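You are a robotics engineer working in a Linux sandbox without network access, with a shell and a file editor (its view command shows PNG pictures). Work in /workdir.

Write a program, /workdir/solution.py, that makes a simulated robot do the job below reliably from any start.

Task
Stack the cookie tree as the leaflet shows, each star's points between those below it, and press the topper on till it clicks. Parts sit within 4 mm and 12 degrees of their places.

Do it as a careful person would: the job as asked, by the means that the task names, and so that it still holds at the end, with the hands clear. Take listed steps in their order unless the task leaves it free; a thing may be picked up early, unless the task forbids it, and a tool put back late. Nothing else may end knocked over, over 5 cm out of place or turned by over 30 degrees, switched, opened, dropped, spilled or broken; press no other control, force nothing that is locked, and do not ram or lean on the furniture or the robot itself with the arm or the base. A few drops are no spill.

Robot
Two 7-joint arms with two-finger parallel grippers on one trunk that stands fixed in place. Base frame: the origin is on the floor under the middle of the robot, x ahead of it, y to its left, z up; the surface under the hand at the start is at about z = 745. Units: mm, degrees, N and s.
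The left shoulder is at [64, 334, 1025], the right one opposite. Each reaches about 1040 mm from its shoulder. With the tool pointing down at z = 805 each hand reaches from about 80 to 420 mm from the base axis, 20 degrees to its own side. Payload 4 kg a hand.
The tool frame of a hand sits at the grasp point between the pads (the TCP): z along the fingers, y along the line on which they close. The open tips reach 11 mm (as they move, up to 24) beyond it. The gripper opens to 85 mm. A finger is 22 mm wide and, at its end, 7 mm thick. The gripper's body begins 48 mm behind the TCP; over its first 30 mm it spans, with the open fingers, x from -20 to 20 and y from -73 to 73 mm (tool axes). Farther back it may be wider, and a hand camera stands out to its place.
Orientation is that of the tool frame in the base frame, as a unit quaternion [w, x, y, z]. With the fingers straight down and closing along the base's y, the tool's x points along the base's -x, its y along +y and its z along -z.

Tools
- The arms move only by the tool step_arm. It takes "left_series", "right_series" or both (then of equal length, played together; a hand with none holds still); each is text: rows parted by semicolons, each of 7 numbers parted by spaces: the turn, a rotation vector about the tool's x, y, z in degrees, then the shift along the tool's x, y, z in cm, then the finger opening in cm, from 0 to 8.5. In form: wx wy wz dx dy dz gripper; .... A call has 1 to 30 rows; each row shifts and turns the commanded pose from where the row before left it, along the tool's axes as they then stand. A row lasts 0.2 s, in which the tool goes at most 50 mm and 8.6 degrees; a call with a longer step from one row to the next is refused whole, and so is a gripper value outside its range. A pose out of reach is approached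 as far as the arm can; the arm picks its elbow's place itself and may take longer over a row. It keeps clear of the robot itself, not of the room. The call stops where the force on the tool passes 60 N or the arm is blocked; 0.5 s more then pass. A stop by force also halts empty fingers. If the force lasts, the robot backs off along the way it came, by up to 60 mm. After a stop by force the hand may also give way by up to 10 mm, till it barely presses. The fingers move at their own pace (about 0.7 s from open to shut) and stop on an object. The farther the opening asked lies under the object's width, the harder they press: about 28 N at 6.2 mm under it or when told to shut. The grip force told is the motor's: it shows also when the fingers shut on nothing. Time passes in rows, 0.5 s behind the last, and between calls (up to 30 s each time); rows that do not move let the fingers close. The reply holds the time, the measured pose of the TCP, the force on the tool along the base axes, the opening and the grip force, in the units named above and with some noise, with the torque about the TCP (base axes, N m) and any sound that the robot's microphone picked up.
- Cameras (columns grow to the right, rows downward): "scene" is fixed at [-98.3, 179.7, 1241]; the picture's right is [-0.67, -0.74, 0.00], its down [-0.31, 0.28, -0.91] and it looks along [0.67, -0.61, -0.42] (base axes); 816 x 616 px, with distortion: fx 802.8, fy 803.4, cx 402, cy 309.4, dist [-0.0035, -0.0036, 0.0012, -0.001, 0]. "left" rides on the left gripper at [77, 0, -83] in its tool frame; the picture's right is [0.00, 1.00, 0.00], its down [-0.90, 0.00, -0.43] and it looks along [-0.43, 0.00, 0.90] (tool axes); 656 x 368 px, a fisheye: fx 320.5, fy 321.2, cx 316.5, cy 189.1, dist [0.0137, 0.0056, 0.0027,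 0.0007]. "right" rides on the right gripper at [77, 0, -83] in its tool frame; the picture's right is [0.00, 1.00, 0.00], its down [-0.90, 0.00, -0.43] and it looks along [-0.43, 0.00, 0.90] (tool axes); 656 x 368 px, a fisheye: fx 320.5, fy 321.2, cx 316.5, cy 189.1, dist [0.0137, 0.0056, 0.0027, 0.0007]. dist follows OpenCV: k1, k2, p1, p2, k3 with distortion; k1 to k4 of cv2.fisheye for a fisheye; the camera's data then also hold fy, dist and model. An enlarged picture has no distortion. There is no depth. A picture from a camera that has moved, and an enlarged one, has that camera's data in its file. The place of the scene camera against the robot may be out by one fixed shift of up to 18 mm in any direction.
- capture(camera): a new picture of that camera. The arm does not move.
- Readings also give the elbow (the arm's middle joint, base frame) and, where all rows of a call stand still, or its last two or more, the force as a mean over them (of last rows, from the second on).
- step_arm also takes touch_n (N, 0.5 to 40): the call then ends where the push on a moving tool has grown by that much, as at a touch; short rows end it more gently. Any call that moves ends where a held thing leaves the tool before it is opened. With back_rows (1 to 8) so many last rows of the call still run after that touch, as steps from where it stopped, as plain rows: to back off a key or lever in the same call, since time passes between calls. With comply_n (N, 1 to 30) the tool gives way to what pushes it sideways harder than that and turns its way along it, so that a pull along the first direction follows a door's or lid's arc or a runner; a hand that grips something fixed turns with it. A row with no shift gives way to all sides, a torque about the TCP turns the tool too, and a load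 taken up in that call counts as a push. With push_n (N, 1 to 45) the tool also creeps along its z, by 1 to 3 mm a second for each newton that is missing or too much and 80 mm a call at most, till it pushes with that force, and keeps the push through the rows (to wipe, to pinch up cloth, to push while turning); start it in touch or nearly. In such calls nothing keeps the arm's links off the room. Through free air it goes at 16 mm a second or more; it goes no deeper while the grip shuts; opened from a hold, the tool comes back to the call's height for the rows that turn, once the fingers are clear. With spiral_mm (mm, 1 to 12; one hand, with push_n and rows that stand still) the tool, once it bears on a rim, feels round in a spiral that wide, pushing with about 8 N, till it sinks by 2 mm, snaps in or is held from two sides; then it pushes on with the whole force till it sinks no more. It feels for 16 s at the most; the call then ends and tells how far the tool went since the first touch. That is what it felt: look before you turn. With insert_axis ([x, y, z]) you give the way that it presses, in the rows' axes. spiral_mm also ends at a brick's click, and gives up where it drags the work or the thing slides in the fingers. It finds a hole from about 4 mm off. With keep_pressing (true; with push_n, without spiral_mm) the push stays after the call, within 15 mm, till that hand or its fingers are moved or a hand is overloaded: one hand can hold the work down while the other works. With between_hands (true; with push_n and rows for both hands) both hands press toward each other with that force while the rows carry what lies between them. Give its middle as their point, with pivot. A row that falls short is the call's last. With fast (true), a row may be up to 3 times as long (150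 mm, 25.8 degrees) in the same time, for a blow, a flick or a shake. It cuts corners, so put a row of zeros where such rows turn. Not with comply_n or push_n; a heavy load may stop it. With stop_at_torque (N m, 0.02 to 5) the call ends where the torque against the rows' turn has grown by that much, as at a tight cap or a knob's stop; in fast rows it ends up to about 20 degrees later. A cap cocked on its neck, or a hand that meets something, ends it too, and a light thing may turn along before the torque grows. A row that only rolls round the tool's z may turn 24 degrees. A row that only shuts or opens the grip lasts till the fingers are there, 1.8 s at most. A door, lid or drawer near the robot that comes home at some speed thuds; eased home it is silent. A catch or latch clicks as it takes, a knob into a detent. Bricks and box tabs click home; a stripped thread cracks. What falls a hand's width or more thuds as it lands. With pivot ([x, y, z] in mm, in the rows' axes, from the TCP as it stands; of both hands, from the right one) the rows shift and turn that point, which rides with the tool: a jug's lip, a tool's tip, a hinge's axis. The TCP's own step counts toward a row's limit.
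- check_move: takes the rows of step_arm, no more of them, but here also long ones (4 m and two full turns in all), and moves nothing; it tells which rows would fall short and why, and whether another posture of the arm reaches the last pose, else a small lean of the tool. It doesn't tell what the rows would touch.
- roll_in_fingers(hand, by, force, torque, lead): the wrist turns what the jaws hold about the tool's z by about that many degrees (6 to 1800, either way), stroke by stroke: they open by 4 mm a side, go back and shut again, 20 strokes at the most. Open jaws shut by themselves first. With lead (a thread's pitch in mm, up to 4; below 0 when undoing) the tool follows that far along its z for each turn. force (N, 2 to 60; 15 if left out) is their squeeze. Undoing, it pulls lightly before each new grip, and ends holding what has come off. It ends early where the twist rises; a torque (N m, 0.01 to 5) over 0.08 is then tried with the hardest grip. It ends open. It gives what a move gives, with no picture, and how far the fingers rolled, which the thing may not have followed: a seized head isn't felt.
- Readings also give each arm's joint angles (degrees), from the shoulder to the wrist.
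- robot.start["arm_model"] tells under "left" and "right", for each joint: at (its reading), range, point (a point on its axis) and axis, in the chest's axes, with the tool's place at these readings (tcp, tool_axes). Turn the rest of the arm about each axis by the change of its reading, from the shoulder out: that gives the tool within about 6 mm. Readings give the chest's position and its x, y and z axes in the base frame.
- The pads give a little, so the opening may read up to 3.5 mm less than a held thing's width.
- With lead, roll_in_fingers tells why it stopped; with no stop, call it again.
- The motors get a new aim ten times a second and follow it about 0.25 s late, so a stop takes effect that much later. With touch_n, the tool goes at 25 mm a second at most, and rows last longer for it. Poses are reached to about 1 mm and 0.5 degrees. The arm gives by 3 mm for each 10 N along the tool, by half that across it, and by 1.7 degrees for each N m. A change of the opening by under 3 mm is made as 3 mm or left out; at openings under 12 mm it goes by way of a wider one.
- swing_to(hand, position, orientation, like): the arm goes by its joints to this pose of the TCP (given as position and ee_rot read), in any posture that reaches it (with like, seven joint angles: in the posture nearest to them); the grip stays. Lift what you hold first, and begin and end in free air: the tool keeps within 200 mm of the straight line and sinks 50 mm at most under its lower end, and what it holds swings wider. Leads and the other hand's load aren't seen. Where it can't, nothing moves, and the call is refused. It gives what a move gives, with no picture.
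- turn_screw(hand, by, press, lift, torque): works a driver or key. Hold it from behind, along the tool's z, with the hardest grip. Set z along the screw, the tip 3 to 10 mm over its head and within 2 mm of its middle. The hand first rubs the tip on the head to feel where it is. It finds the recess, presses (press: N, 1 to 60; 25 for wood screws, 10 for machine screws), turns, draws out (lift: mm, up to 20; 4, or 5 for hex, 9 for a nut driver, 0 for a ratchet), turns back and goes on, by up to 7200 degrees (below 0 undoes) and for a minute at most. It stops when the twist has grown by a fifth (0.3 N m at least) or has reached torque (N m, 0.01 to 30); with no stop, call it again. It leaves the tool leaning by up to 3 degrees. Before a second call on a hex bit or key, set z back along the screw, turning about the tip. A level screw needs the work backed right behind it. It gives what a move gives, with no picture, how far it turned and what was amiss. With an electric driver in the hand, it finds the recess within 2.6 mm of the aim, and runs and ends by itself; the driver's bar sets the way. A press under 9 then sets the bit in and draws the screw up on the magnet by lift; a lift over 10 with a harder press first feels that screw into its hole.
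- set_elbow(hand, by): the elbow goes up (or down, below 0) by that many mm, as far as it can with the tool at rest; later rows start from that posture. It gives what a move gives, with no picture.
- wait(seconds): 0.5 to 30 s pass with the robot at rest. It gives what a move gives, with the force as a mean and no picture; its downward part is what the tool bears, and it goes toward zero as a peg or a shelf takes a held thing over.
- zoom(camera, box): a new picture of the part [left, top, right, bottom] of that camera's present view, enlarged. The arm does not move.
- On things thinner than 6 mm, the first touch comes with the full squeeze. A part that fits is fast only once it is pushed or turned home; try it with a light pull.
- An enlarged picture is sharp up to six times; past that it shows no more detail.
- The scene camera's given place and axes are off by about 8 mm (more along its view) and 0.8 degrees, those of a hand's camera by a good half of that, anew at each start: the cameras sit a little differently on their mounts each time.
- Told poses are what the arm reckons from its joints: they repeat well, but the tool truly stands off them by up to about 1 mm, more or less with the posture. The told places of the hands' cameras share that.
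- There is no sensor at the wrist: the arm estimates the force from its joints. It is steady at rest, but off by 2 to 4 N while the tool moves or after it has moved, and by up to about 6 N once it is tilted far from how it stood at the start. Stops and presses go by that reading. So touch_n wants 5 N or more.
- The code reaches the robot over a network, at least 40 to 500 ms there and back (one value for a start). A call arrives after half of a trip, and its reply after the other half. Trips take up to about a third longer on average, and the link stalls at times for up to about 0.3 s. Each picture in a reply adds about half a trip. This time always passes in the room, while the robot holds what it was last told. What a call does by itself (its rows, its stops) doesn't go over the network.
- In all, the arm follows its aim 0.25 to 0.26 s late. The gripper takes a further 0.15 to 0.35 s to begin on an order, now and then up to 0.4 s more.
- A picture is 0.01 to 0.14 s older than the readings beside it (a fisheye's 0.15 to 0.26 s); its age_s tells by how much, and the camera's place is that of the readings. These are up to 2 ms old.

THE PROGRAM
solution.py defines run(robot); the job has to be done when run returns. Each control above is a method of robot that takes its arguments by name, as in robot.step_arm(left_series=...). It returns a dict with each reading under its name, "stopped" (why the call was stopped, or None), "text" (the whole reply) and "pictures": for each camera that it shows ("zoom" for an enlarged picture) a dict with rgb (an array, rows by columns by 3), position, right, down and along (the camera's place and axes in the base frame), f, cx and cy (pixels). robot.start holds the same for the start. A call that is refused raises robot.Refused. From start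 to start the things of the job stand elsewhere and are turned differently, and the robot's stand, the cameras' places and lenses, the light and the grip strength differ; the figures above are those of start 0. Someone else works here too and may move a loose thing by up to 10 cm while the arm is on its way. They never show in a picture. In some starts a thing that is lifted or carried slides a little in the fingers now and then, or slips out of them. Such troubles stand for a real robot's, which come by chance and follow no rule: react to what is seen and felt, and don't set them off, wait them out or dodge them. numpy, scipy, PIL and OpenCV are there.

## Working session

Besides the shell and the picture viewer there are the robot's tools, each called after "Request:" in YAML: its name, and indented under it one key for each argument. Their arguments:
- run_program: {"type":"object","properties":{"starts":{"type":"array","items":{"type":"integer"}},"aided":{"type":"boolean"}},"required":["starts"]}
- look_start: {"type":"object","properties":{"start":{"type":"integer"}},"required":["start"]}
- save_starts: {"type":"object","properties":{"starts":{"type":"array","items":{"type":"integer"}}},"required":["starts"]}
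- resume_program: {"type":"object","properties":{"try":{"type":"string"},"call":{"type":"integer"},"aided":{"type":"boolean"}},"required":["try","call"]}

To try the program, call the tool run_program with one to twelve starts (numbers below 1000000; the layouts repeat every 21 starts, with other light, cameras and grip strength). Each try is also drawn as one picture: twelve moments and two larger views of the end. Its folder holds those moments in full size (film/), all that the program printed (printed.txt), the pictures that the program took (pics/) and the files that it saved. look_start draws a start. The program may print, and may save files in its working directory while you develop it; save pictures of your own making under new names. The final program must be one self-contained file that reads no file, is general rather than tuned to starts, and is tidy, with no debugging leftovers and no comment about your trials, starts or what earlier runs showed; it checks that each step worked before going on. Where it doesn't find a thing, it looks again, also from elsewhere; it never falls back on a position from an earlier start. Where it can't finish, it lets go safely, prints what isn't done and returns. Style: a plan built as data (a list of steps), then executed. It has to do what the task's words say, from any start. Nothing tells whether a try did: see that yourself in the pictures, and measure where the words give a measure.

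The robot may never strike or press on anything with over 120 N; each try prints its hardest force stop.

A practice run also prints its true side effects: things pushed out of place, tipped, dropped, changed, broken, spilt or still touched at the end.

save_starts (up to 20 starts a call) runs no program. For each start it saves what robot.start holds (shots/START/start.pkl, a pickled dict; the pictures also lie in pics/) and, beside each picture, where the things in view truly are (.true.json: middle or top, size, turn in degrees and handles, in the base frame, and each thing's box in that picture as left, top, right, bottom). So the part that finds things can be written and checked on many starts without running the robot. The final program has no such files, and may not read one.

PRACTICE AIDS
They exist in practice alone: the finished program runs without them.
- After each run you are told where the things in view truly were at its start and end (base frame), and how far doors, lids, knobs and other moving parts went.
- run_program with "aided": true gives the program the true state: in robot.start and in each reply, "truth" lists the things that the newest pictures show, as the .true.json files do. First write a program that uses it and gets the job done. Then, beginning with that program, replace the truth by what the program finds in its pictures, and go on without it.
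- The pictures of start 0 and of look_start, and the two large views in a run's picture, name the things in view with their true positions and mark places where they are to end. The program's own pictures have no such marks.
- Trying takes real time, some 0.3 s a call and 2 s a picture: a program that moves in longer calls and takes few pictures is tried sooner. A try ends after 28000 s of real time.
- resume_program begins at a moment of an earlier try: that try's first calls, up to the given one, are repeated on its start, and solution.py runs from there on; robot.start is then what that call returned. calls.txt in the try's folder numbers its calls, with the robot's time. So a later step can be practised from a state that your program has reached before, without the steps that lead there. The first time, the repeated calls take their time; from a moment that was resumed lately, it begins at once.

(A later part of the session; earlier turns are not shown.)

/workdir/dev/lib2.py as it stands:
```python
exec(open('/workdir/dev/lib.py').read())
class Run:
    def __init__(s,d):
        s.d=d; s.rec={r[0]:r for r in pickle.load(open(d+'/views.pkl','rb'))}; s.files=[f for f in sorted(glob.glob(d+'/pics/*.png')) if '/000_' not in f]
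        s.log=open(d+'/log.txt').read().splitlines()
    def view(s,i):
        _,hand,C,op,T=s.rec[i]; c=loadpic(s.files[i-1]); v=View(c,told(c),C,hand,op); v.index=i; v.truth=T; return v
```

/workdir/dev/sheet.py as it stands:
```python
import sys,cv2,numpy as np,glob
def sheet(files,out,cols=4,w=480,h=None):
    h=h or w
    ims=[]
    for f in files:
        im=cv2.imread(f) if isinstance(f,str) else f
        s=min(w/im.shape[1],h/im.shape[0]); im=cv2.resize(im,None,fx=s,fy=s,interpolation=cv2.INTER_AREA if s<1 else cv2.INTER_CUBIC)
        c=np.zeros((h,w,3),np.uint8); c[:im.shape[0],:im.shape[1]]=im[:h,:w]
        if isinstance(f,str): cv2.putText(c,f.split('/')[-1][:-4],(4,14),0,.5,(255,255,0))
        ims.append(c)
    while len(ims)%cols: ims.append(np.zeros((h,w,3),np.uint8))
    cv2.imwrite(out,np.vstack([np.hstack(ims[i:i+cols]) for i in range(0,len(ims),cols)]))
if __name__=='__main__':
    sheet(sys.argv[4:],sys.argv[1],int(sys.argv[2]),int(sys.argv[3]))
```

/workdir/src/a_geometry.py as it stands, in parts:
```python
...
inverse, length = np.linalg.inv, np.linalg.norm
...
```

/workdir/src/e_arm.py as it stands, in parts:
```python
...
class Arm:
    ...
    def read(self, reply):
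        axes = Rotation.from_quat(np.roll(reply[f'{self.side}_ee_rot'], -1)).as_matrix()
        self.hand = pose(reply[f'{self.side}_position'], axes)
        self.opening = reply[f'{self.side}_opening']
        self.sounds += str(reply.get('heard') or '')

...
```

View /workdir/pics/a.png

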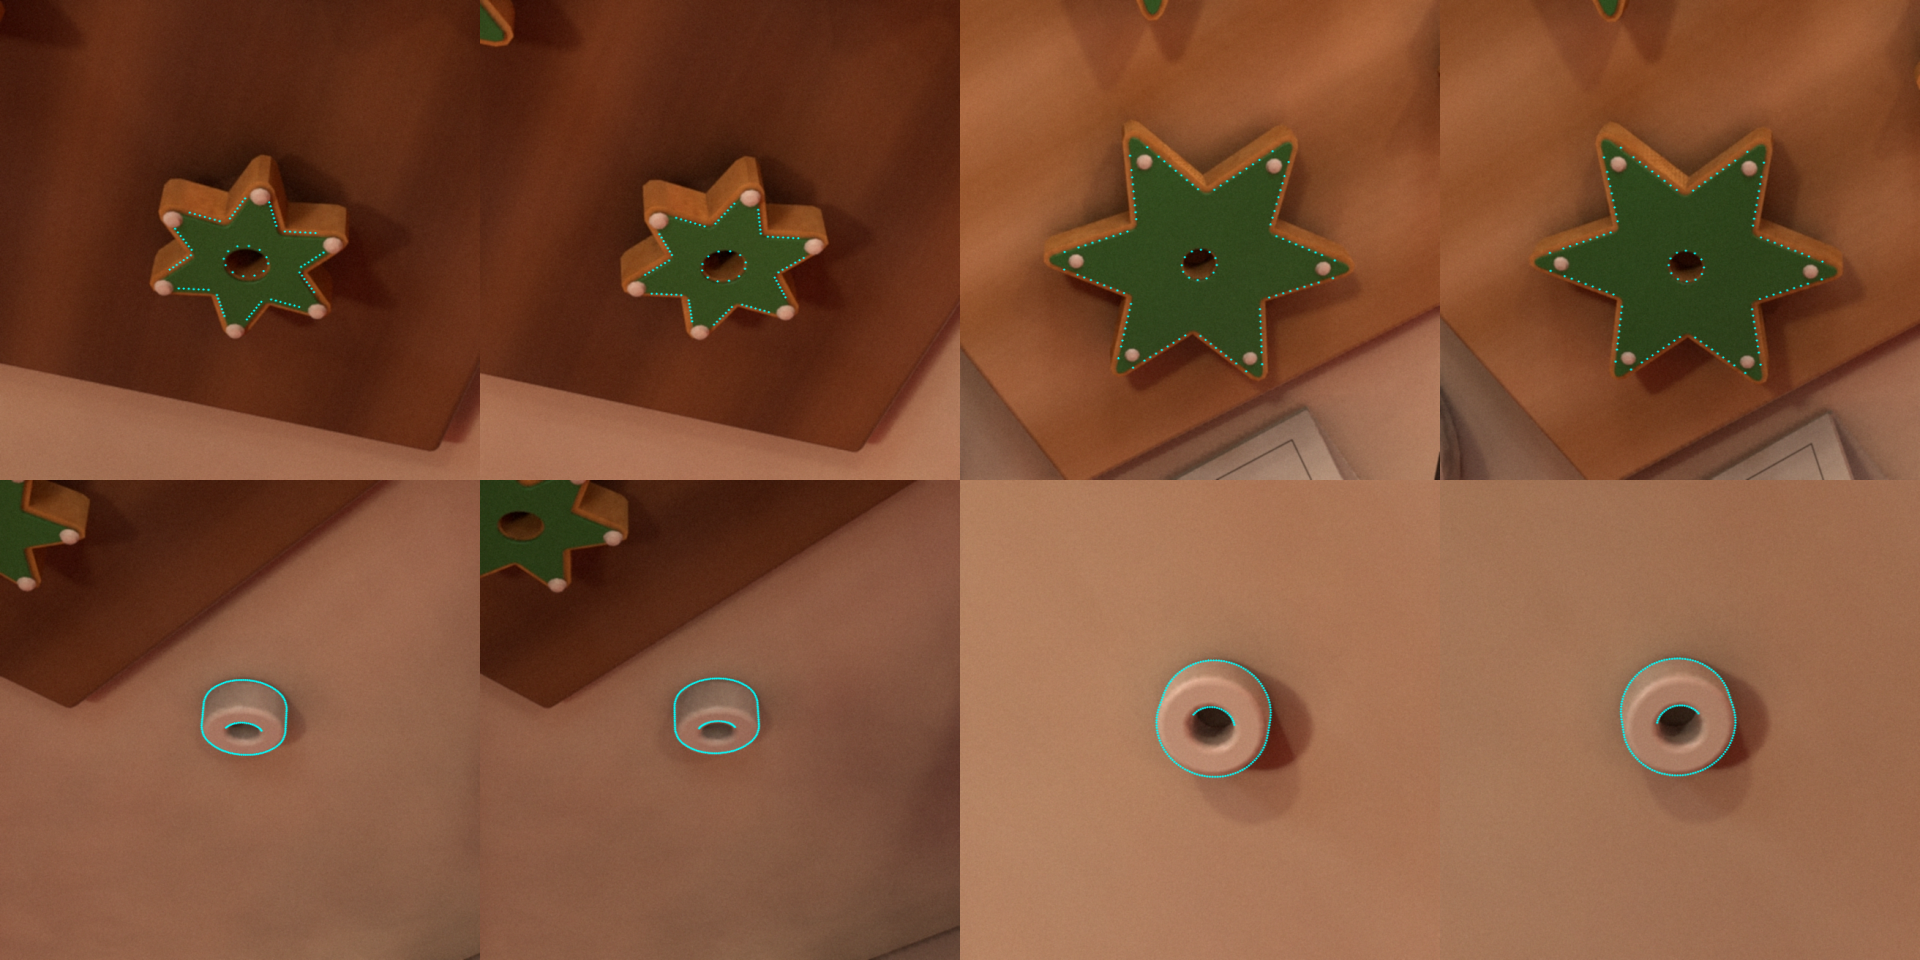

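```bash
cd /workdir && cat > dev/t23.py <<'E'
exec(open('/workdir/dev/lib2.py').read())
import re
for d in sys.argv[1:]:
    r=Run(d); calls=open(d+'/calls.txt').read().splitlines()
    pos={}
    for l in r.log:
        m=re.match(r'\[ *(\S+) c(\d+)\]    \. \w+ \d+ .*?\[(.*?)\] F',l)
        if m: pos[int(m[2])]=np.array([float(x) for x in m[3].split(',')])
    out=[]
    for i,f in enumerate(r.files[:70],1):
        c=int(os.path.basename(f)[:3]); k=max(x for x in pos if x<=c)
        out.append(f"{i}:{length(r.rec[i][1][:3,3]-pos[k]):.1f}")
    print(' '.join(out)); print(calls[28:34])
E
python3 dev/t23.py runs/016_start42 runs/016_start51 runs/014_start0;  d=runs/016_start51; python3 dev/sheet.py pics/a.png 3 620 $d/o066.jpg $d/o067.jpg $d/o068.jpg $d/o069.jpg $d/o073.jpg $d/o087.jpg
```

```text
1:340.7 2:213.0 3:312.6 4:340.1 5:123.5 6:238.5 7:82.2 8:119.5 9:77.0 10:71.2 11:118.3 12:445.5 13:43.6 14:389.1 15:91.0 16:505.9 17:170.2 18:431.0 19:259.7 20:243.0 21:546.7 22:674.5 23:156.9 24:690.6 25:775.0 26:319.0 27:177.5 28:348.8 29:607.4 30:622.4 31:687.1 32:249.5 33:265.1 34:139.3 35:62.0 36:177.9 37:277.3 38:429.5 39:201.2 40:224.2 41:188.0 42:589.1 43:482.4 44:301.4 45:137.4 46:61.5 47:375.2 48:397.1 49:619.8 50:342.0 51:258.5 52:301.1 53:631.2 54:508.5 55:285.6 56:348.8 57:136.2 58:135.3 59:358.6 60:220.3 61:150.0 62:135.9 63:543.5 64:448.4 65:413.7 66:475.8 67:427.9 68:342.2 69:251.3 70:284.3
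['29 63.0 s step_arm', '30 63.2 s zoom', '31 65.0 s step_arm', '32 65.2 s zoom', '33 71.1 s step_arm', '34 71.3 s zoom']
1:340.2 2:212.1 3:313.0 4:340.4 5:180.3 6:186.7 7:82.9 8:119.9 9:76.5 10:70.7 11:117.5 12:469.3 13:101.2 14:452.0 15:95.0 16:594.7 17:123.9 18:396.5 19:214.1 20:199.9 21:406.5 22:394.6 23:325.0 24:209.3 25:302.2 26:84.2 27:61.4 28:58.8 29:252.0 30:359.4 31:452.0 32:473.1 33:562.0 34:563.1 35:288.8 36:292.3 37:392.0 38:389.5 39:509.9 40:502.6 41:288.9 42:272.9 43:282.5 44:426.2 45:266.4 46:311.7 47:298.0 48:64.5 49:106.4 50:85.4 51:121.1 52:109.1 53:58.2 54:217.3 55:253.3 56:252.1 57:300.8 58:346.1 59:79.9 60:74.3 61:49.0 62:60.8 63:145.4 64:185.9 65:262.9 66:193.8 67:290.4 68:425.2 69:239.1 70:130.0
['29 65.3 s step_arm', '30 65.5 s zoom', '31 67.3 s step_arm', '32 67.5 s zoom', '33 74.4 s step_arm', '34 74.6 s zoom']
1:341.0 2:214.1 3:311.3 4:340.8 5:125.9 6:238.3 7:82.1 8:119.6 9:76.0 10:70.6 11:362.4 12:295.2 13:329.9 14:572.6 15:511.8 16:311.1 17:248.3 18:409.9 19:432.2 20:390.0 21:561.8 22:525.2 23:529.2 24:558.2 25:227.0 26:324.0 27:220.8 28:160.9 29:253.8 30:298.6 31:80.9 32:509.5 33:371.2 34:656.6 35:544.0 36:561.1 37:339.4 38:281.1 39:527.8 40:588.5 41:191.0 42:166.2 43:352.4 44:369.3 45:149.9 46:178.1 47:275.0 48:296.9 49:241.9 50:498.3 51:534.6 52:82.4 53:62.7 54:84.4 55:72.7 56:74.9 57:60.0 58:710.6 59:667.4 60:663.0 61:41.7 62:42.8 63:41.2 64:41.3 65:45.0 66:52.6 67:67.5 68:343.1 69:188.0 70:153.1
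['29 60.7 s step_arm', '30 62.1 s step_arm', '31 62.3 s capture', '32 65.4 s step_arm', '33 65.5 s capture', '34 68.0 s step_arm']
```

View /workdir/pics/a.png

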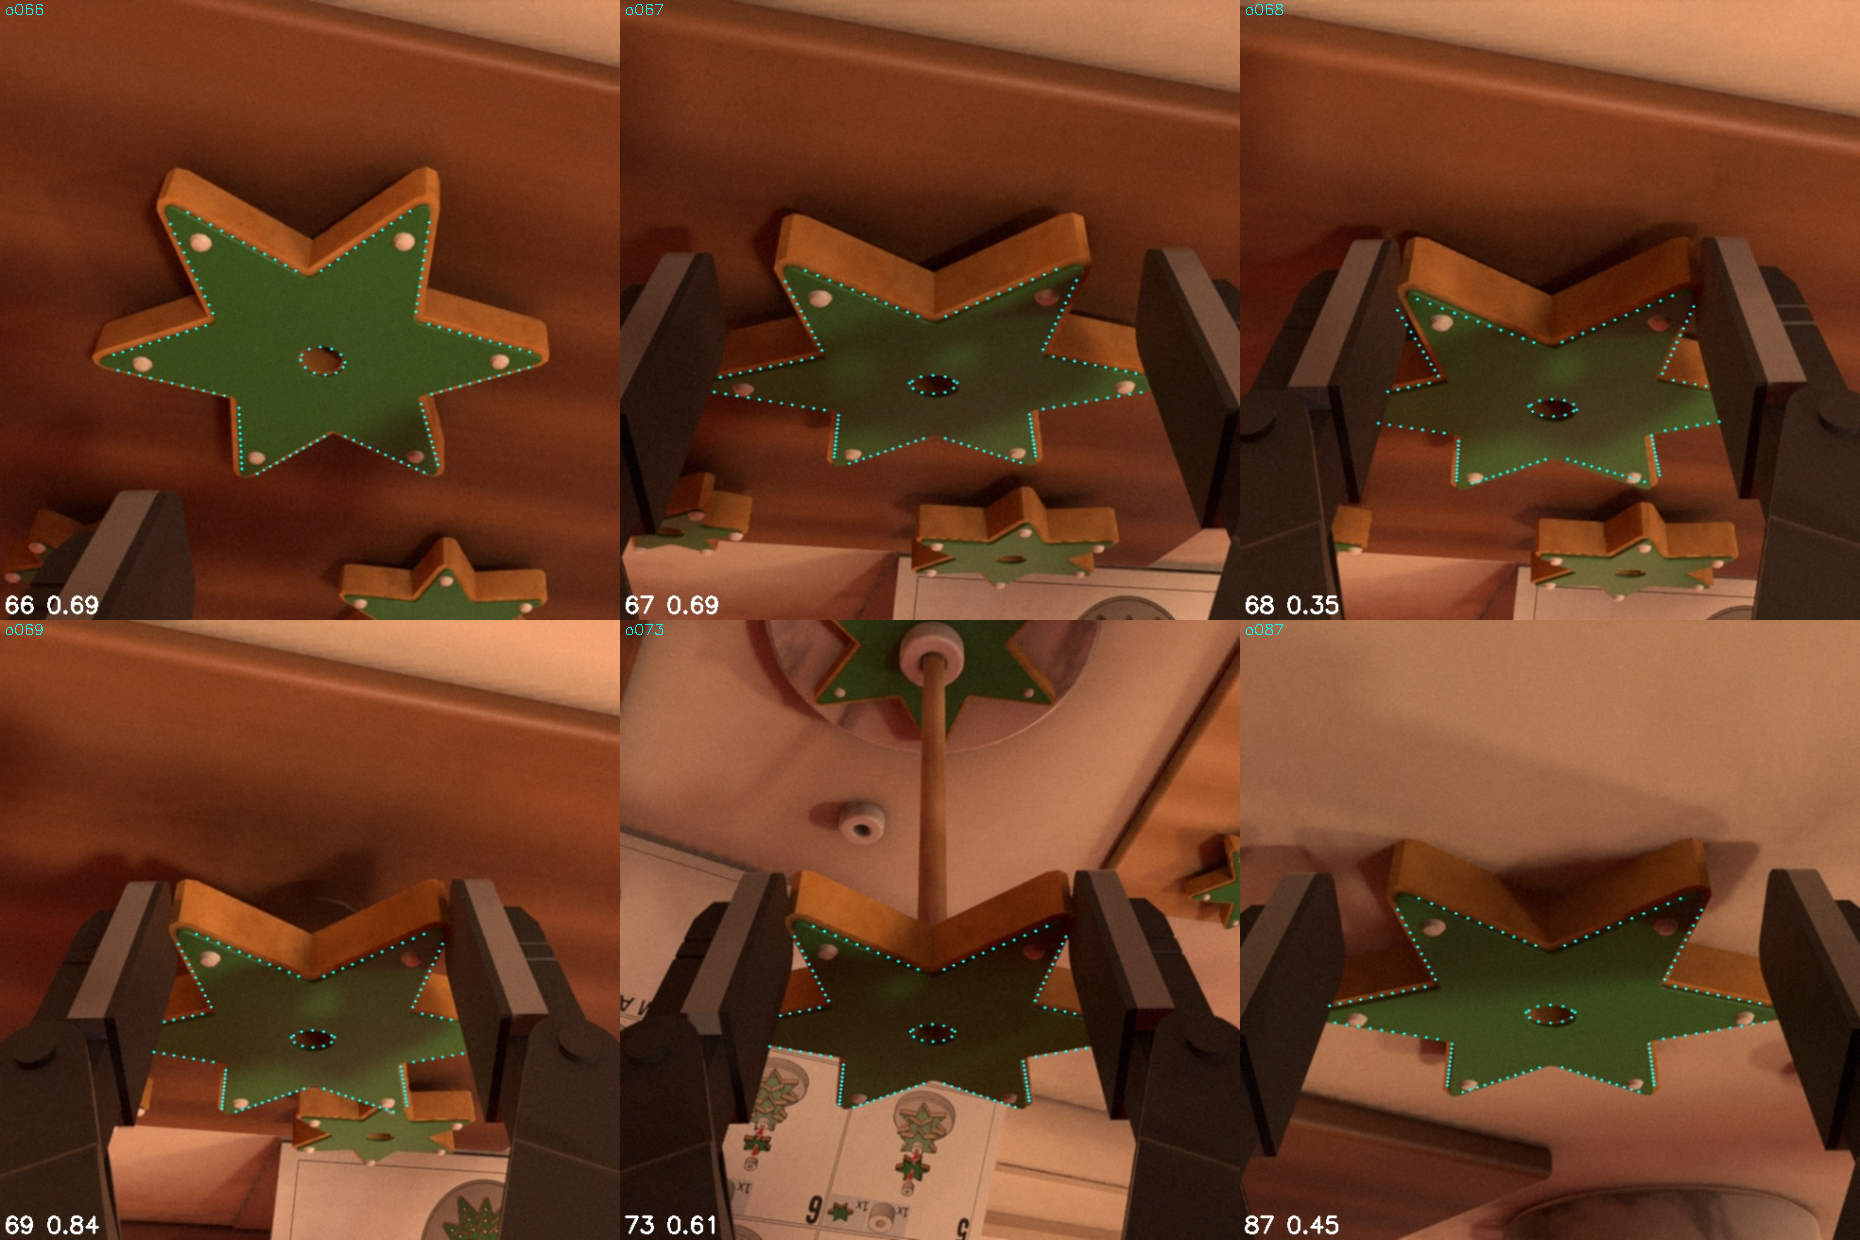

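```bash
cd /workdir && ls && wc -l src/*.py dev/hooks.py && cat build.sh && cat src/a_geometry.py src/b_shapes.py
```

```text
build.sh
dev
pics
runs
shots
show.py
solution.py
src
start0
  112 src/a_geometry.py
  260 src/b_shapes.py
  262 src/c_vision.py
  119 src/d_detect.py
  146 src/e_arm.py
  125 src/f_scene.py
  402 src/g_job.py
   88 dev/hooks.py
 1514 total
#!/bin/sh
cd /workdir; if [ "$1" = final ]; then cat src/*.py > solution.py; else cat src/*.py dev/hooks.py > solution.py; fi
python3 -c "import solution" && wc -l solution.py
"""Stacks the cookie tree with the right arm, guided by that hand's camera.

Lengths are in mm, angles in degrees, forces in N. A pose is a 4 x 4 matrix in the base frame.
"""
from collections import Counter, namedtuple
from dataclasses import dataclass
from functools import cached_property, lru_cache

import cv2
import numpy as np
from scipy.ndimage import gaussian_filter1d
from scipy.spatial.transform import Rotation

# ---------------------------------------------------------------- poses

X, Y, UP = np.eye(3)
inverse, length = np.linalg.inv, np.linalg.norm


def unit(vectors):
    return vectors / (length(vectors, axis=-1, keepdims=True) + 1e-12)


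def wrap(angle, period=360):
    return (angle + period / 2) % period - period / 2


def turn(vector):
    return Rotation.from_rotvec(np.asarray(vector, float), degrees=True).as_matrix()


def turn_vector(axes):
    return Rotation.from_matrix(axes).as_rotvec(degrees=True)


def bearing(vector):
    return np.degrees(np.arctan2(vector[1], vector[0]))


def heading(angle):
    return turn(UP * angle)[:, 0]


def pose(position=(0, 0, 0), axes=np.eye(3)):
    frame = np.eye(4)
    frame[:3, :3], frame[:3, 3] = axes, position
    return frame


def upright(position, yaw=0):
    return pose(position, turn(UP * yaw))


def placed(frame, points):
    return np.asarray(points, float) @ frame[:3, :3].T + frame[:3, 3]


def shifted(frame, shift):
    return pose(frame[:3, 3] + shift, frame[:3, :3])


def nudged(frame, step, axes=np.eye(3)):
    """The frame shifted by step[:3] and turned about its origin by step[3:], both along axes."""
    return pose(frame[:3, 3] + axes @ step[:3], turn(axes @ step[3:]) @ frame[:3, :3])


def blend(first, second, share):
    way = np.append(second[:3, 3] - first[:3, 3], turn_vector(second[:3, :3] @ first[:3, :3].T))
    return nudged(first, share * way)


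def raised(frame, height):
    """The frame lifted to the height, unless it is higher already."""
    return shifted(frame, UP * max(0, height - frame[2, 3]))


def apart(first, second):
    return length(first[:3, 3] - second[:3, 3])


def lean(frame):
    return np.degrees(np.arccos(np.clip(frame[2, 2], -1, 1)))


def yaw_of(frame):
    return bearing(frame[:3, 1]) - 90


def pointing(azimuth, tilt):
    """Tool axes with the fingers tilted toward azimuth and the camera behind them."""
    return turn(UP * azimuth) @ turn(Y * (180 - tilt))


def grid(*ranges):
    return np.stack(np.meshgrid(*ranges, indexing='ij'), -1).reshape(-1, len(ranges)).astype(float)


def circle(radius, height, count=60):
    angles = np.arange(count) * 2 * np.pi / count
    return np.column_stack([radius * np.cos(angles), radius * np.sin(angles), np.full(count, height)])


def lathed(*profile):
    return np.vstack([circle(radius, height) for radius, height in profile])


def box_points(middle, half, gap=6):
    """Points all over the faces of a box."""
    points = grid(*[np.linspace(-1, 1, int(2 * side / gap) + 2) for side in half])
    return points[abs(points).max(1) == 1] * half + middle


# ---------------------------------------------------------------- shapes of the things

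TABLE = 745.
BOARD_HALF = np.array([135., 130., 5.])
RISER_RADIUS, RISER_HEIGHT = 14., 6.
STAND_RADIUS, STAND_HEIGHT, DOWEL_LENGTH = 70., 22., 152.
LEAFLET_WIDTH, LEAFLET_HEIGHT, LEAFLET_LEAN = 420., 297., 28.
TIP_HEIGHT = TABLE + STAND_HEIGHT + DOWEL_LENGTH


def silhouette(solids, eye, count):
    """Points and tangents of the outer contour of a union of convex solids, seen from `eye`."""
    along = unit(np.vstack(solids).mean(0) - eye)
    aside = unit(np.cross(along, np.eye(3)[abs(along).argmin()]))
    basis = np.array([aside, np.cross(along, aside)]).T

    def flat(points):
        return (points - eye) @ basis / ((points - eye) @ along)[:, None] * length(eye)

    hulls = [solid[cv2.convexHull(flat(solid).astype(np.float32), returnPoints=False)[:, 0]] for solid in solids]
    sides = [np.roll(flat(hull), -1, 0) - flat(hull) for hull in hulls]
    gap = sum(length(side, axis=1).sum() for side in sides) / count
    contours = []
    for index, (hull, side) in enumerate(zip(hulls, sides)):
        ends = np.append(0, np.cumsum(length(side, axis=1)))
        marks = np.interp(np.arange(gap / 2, ends[-1], gap), ends, np.arange(len(ends)))
        corner = marks.astype(int)
        edges = (np.roll(hull, -1, 0) - hull)[corner]
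        points = hull[corner] + edges * (marks - corner)[:, None]
        outside = flat(points) + .4 * unit(side[corner])[:, ::-1] * [1, -1]
        free = np.ones(len(points), bool)
        for other in set(range(len(hulls))) - {index}:
            offsets = outside[:, None] - flat(hulls[other])
            free &= (sides[other][:, 0] * offsets[..., 1] < sides[other][:, 1] * offsets[..., 0]).any(1)
        contours.append(np.hstack([points, unit(edges)])[free])
    return np.hsplit(np.vstack(contours), 2)


def rim(radius, height, count):
    points = circle(radius, height, count)
    return points, unit(np.cross(UP, points))


def joined(*outlines):
    return [np.vstack(part) for part in zip(*outlines)]


class Shape:
    """A thing made of convex solids, known by its silhouette. `marks` are further shapes on it."""
    channel, marks = 'colour', ()

    def __init__(self, *solids, detail=140):
        self.solids, self.detail = solids, detail

    def outline(self, eye):
        return silhouette(self.solids, eye, self.detail)


class Icing:
    """The green top of a star cookie; the origin is the middle of the cookie's underside."""
    channel = 'green'
    TOP, FOOT, HOLE = 11.0, 10.15, 5.2
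    PEARL = lathed((2.1, 11), (1.9, 11.8), (1, 12.6))[::3]

    def __init__(self, apex, notch, pearls):
        middles = circle(pearls, 0, 6)
        self.marks = [Shape(*[self.PEARL + middle for middle in middles], detail=200)]
        corners = circle(1, 0, 12) * np.tile([apex, notch], 6)[:, None]
        sides = np.roll(corners, -1, 0) - corners
        shares = np.linspace(.1, .9, 12)
        points = (corners[:, None] + sides[:, None] * shares[:, None]).reshape(-1, 3)
        clear = (length(points[:, None] - middles, axis=2).min(1) > 3.8) & (length(points, axis=1) < apex - 5)
        self.points, self.tangents = points[clear], np.repeat(unit(sides), len(shares), 0)[clear]

    def outline(self, eye):
        hole, around = rim(self.HOLE, 0, 12)
        points, tangents = joined((self.points, self.tangents), (hole, -around))
        facing = (np.cross(tangents, UP) * (eye - points)).sum(1) > 0
        return points + np.where(facing, self.FOOT, self.TOP)[:, None] * UP, -tangents


class Mint(Shape):
    """A ring with rounded rims; the origin is its middle."""
    RADIUS, HEIGHT, ROUND, HOLE = 12.49, 12.0, 2.0, 4.9

    def __init__(self):
        quarter = np.radians([0, 30, 60, 90])
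        radii = self.RADIUS - self.ROUND * (1 - np.cos(quarter))
        heights = self.HEIGHT / 2 - self.ROUND * (1 - np.sin(quarter))
        super().__init__(lathed(*zip(radii, heights), *zip(radii, -heights)))

    def outline(self, eye):
        """The silhouette and, of the face that is turned to the eye, the near lip of the hole."""
        side = np.sign(eye[2])
        steep = np.arctan2(abs(eye[2]) - self.HEIGHT / 2, length(eye[:2]))
        points, tangents = rim(self.HOLE + self.ROUND * (1 - np.sin(steep)),
                               side * (self.HEIGHT / 2 - self.ROUND * (1 - np.cos(steep))), 60)
        near = (points[:, :2] @ unit(eye[:2]) > (2 if steep < 1.2 else -9)) & (steep > .2)
        return joined(super().outline(eye), (points[near], tangents[near]))


def spikes(count, apex, notch, blunt, layers):
    """Convex solids for the points of a star, built of layers (height, how far drawn in)."""
    foot = notch * heading(180 / count)[:2]
    half = np.array([foot, [apex, 0] + (foot - [apex, 0]) * blunt / (apex - foot[0])])
    kite = np.vstack([half, half * [1, -1]])
    inward = np.array([[1, .7], [1, .3], [1, -.7], [1, -.3]]) * [[.9, 1], [1.6, 1], [.9, 1], [1.6, 1]]
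    spike = np.vstack([np.insert(np.vstack([kite - inward * inset, [0, 0]]), 2, height, 1) for height, inset in layers])
    return [placed(upright((0, 0, 0), 360 * k / count), spike) for k in range(count)]


def topper_shape():
    """A star in the x-z plane on a round socket; the origin is the middle of the socket's mouth."""
    stood = pose(UP * 31.25, np.array([UP, X, Y]).T)
    star = spikes(5, 21, 10.15, .57, [(-5, 1.4), (-4.2, 0), (4.2, 0), (5, 1.4)])
    socket = lathed((9.6, 0), (10.1, .5), (10.1, 16), (7, 20))
    return Shape(socket, *[placed(stood, spike) for spike in star], detail=360)


def dowel_shape(shown):
    """The top `shown` mm of the dowel; the origin is its tip."""
    return Shape(lathed((2.03, 0), (4.02, -4), (4.02, -shown)))


class Lines:
    """A thing known by edges that show from any side."""
    channel, marks = 'colour', ()

    def __init__(self, *outlines):
        self.points, self.tangents = joined(*outlines)

    def outline(self, eye):
        return self.points, self.tangents


def line(start, end, count):
    return np.linspace(start, end, count), np.tile(unit(np.subtract(end, start)), (count, 1))


CORNERS = grid([-1, 1], [-1, 1], [-1, 1])
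BOARD = Shape(CORNERS * BOARD_HALF)
STAND = Lines(rim(STAND_RADIUS - 1, -DOWEL_LENGTH, 40), line(UP * -140, UP * -5, 10))
LEAFLET = Lines(line((0, -205, 0), (0, 205, 0), 24),
                *[line((0, y, 5), (0, y, 200), 12) for y in (-LEAFLET_WIDTH / 2, LEAFLET_WIDTH / 2)])
LEAFLET_STRIPS = [CORNERS * [3, LEAFLET_WIDTH / 2, 5] + UP * height for height in np.arange(5, LEAFLET_HEIGHT, 10)]


# ---------------------------------------------------------------- the hand, and the parts that it takes

WIDE_OPEN, FINGER_GAP = 85., 15.
HAND_BLOCKS = [((0, 0, -63), (22, 75, 15)), ((-43, 0, -105), (13, 18, 22)),
               ((80, 0, -104), (12, 15, 21)), ((85, 0, -114), (19, 15, 8)), ((59, 0, -158), (24, 48, 16))]

Grip = namedtuple('Grip', 'hand width squeeze cost')


@dataclass(eq=False)
class Kind:
    name: str
    shape: object
    solids: list
    radius: float
    foot: float      # height of the origin above the underside
    height: float    # what it adds to the tree
    rests: list      # ways in which it may lie on a spot
    turns: list      # turns that leave it looking the same
    grips: list
    give: float = 0  # per cent by which the grip narrows it


@dataclass(eq=False)
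class Part:
    kind: Kind
    frame: np.ndarray

    @property
    def solids(self):
        return [placed(self.frame, solid) for solid in self.kind.solids]

    @property
    def bottom(self):
        return np.vstack(self.solids)[:, 2].min()


@dataclass(eq=False)
class Hold(Part):
    """A part in the fingers: its frame is in the tool's axes, and `stretch` is how the grip deforms it."""
    grip: Grip
    stretch: tuple


def finger_reach(opening):
    """How far the finger tips stand out beyond the TCP."""
    return 24 - .935 * (57.15 - np.sqrt(57.15 ** 2 - (opening / 2 - 5.1) ** 2))


def finger_blocks(opening):
    """Middle and half size, in the tool frame, of both pads and of the links behind them."""
    tip, inner = finger_reach(opening), opening / 2
    blocks = [((0, inner + 3.8, tip - 19), (11, 3.6, 19)), ((0, inner + 14, tip - 42), (14, 9, 28)),
              ((0, inner / 2 + 14, -58), (20, inner / 2 + 14, 12))]
    return [(np.multiply(middle, (1, side, 1)), np.array(half)) for middle, half in blocks for side in (-1, 1)]


@lru_cache
def hand_points(*openings):
    """Points over the whole hand, in the tool frame, with the fingers at each of the openings."""
    points = [box_points(*block) for block in HAND_BLOCKS]
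    points.append(lathed(*[(42, height) for height in range(-78, -310, -8)]))
    for opening in openings:
        fingers = np.vstack([box_points(*block, gap=4) for block in finger_blocks(opening)])
        rounded = (abs(fingers[:, 0]) > 10.9) & (fingers[:, 2] > finger_reach(opening) - .1)
        points.append(fingers - rounded[:, None] * np.sign(fingers) * [1.5, 0, 1.5])
    return np.vstack(points)


def pinch(corner, tilt, width):
    """The hand's pose that brings the lowest corners of its pads to either side of `corner`."""
    axes = pointing(0, tilt)
    return pose(corner - axes @ [11, 0, finger_reach(width)], axes)


def star_kind(name, radius):
    """A star is held by two neighbouring points, which leaves its hole free for the dowel."""
    apex, notch, pearls, width = .989 * radius - .42, .466 * radius - .24, .7085 * radius + 2.82, radius + 2.6
    hand = upright((0, 0, 0), 30) @ pinch((-.866 * radius - 5, 0, 1.5), 20, width)
    return Kind(f'{name} star', Icing(apex, notch, pearls), spikes(6, radius, notch + 1, 1, [(0, 0), (11, 0)]), radius, 0, 10.8,
                rests=[upright((0, 0, 0), yaw) for yaw in range(0, 60, 6)],
                turns=[upright((0, 0, 0), yaw) for yaw in range(0, 360, 60)],
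                grips=[Grip(hand, width, 7, 0)], give=2.4)


def mint_kind():
    """A mint is held across its middle, with the hand leaning back from the dowel."""
    shape, grips = Mint(), []
    for tilt in (38, 30, 22, 50, 62, 75, 90):
        for lift in (1.5, 3.5):
            back = ((6 - lift) * np.cos(np.radians(tilt)) - 2.2) / np.sin(np.radians(tilt))
            grips.append(Grip(pinch((-back, 0, lift - 6), tilt, 25), 25, 8, abs(tilt - 38) / 8 + 2 * (lift > 2)))
    leaning = [pose(UP * 12, turn(UP * yaw) @ turn(Y * tilt)) for tilt in (30, 48, 68) for yaw in range(0, 360, 24)]
    standing = [pose(UP * 12.5, turn(UP * yaw) @ turn(Y * 90)) for yaw in range(0, 180, 18)]
    return Kind('mint', shape, shape.solids, 12.5, 6, 12, rests=[pose(UP * 6), *leaning, *standing],
                turns=[pose(axes=turn(X * flip) @ turn(UP * yaw)) for flip in (0, 180) for yaw in range(0, 360, 10)],
                grips=grips)


def topper_kind():
    """The topper is held from above by the flat faces of its star."""
    shape = topper_shape()
    return Kind('topper', shape, shape.solids, 28, 0, 52, rests=[upright((0, 0, 0), yaw) for yaw in range(0, 180, 12)],
                turns=[upright((0, 0, 0), yaw) for yaw in (0, 180)],
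                grips=[Grip(pinch((-11, 0, 24), 0, 10), 10, 8, 0)])


STARS = [star_kind(name, radius) for name, radius in
         (('giant', 62.5), ('large', 55), ('broad', 47.5), ('medium', 40), ('small', 32.5), ('tiny', 26))]
MINT, TOPPER = mint_kind(), topper_kind()
STACK = [kind for star in STARS for kind in (star, MINT)] + [TOPPER]
```

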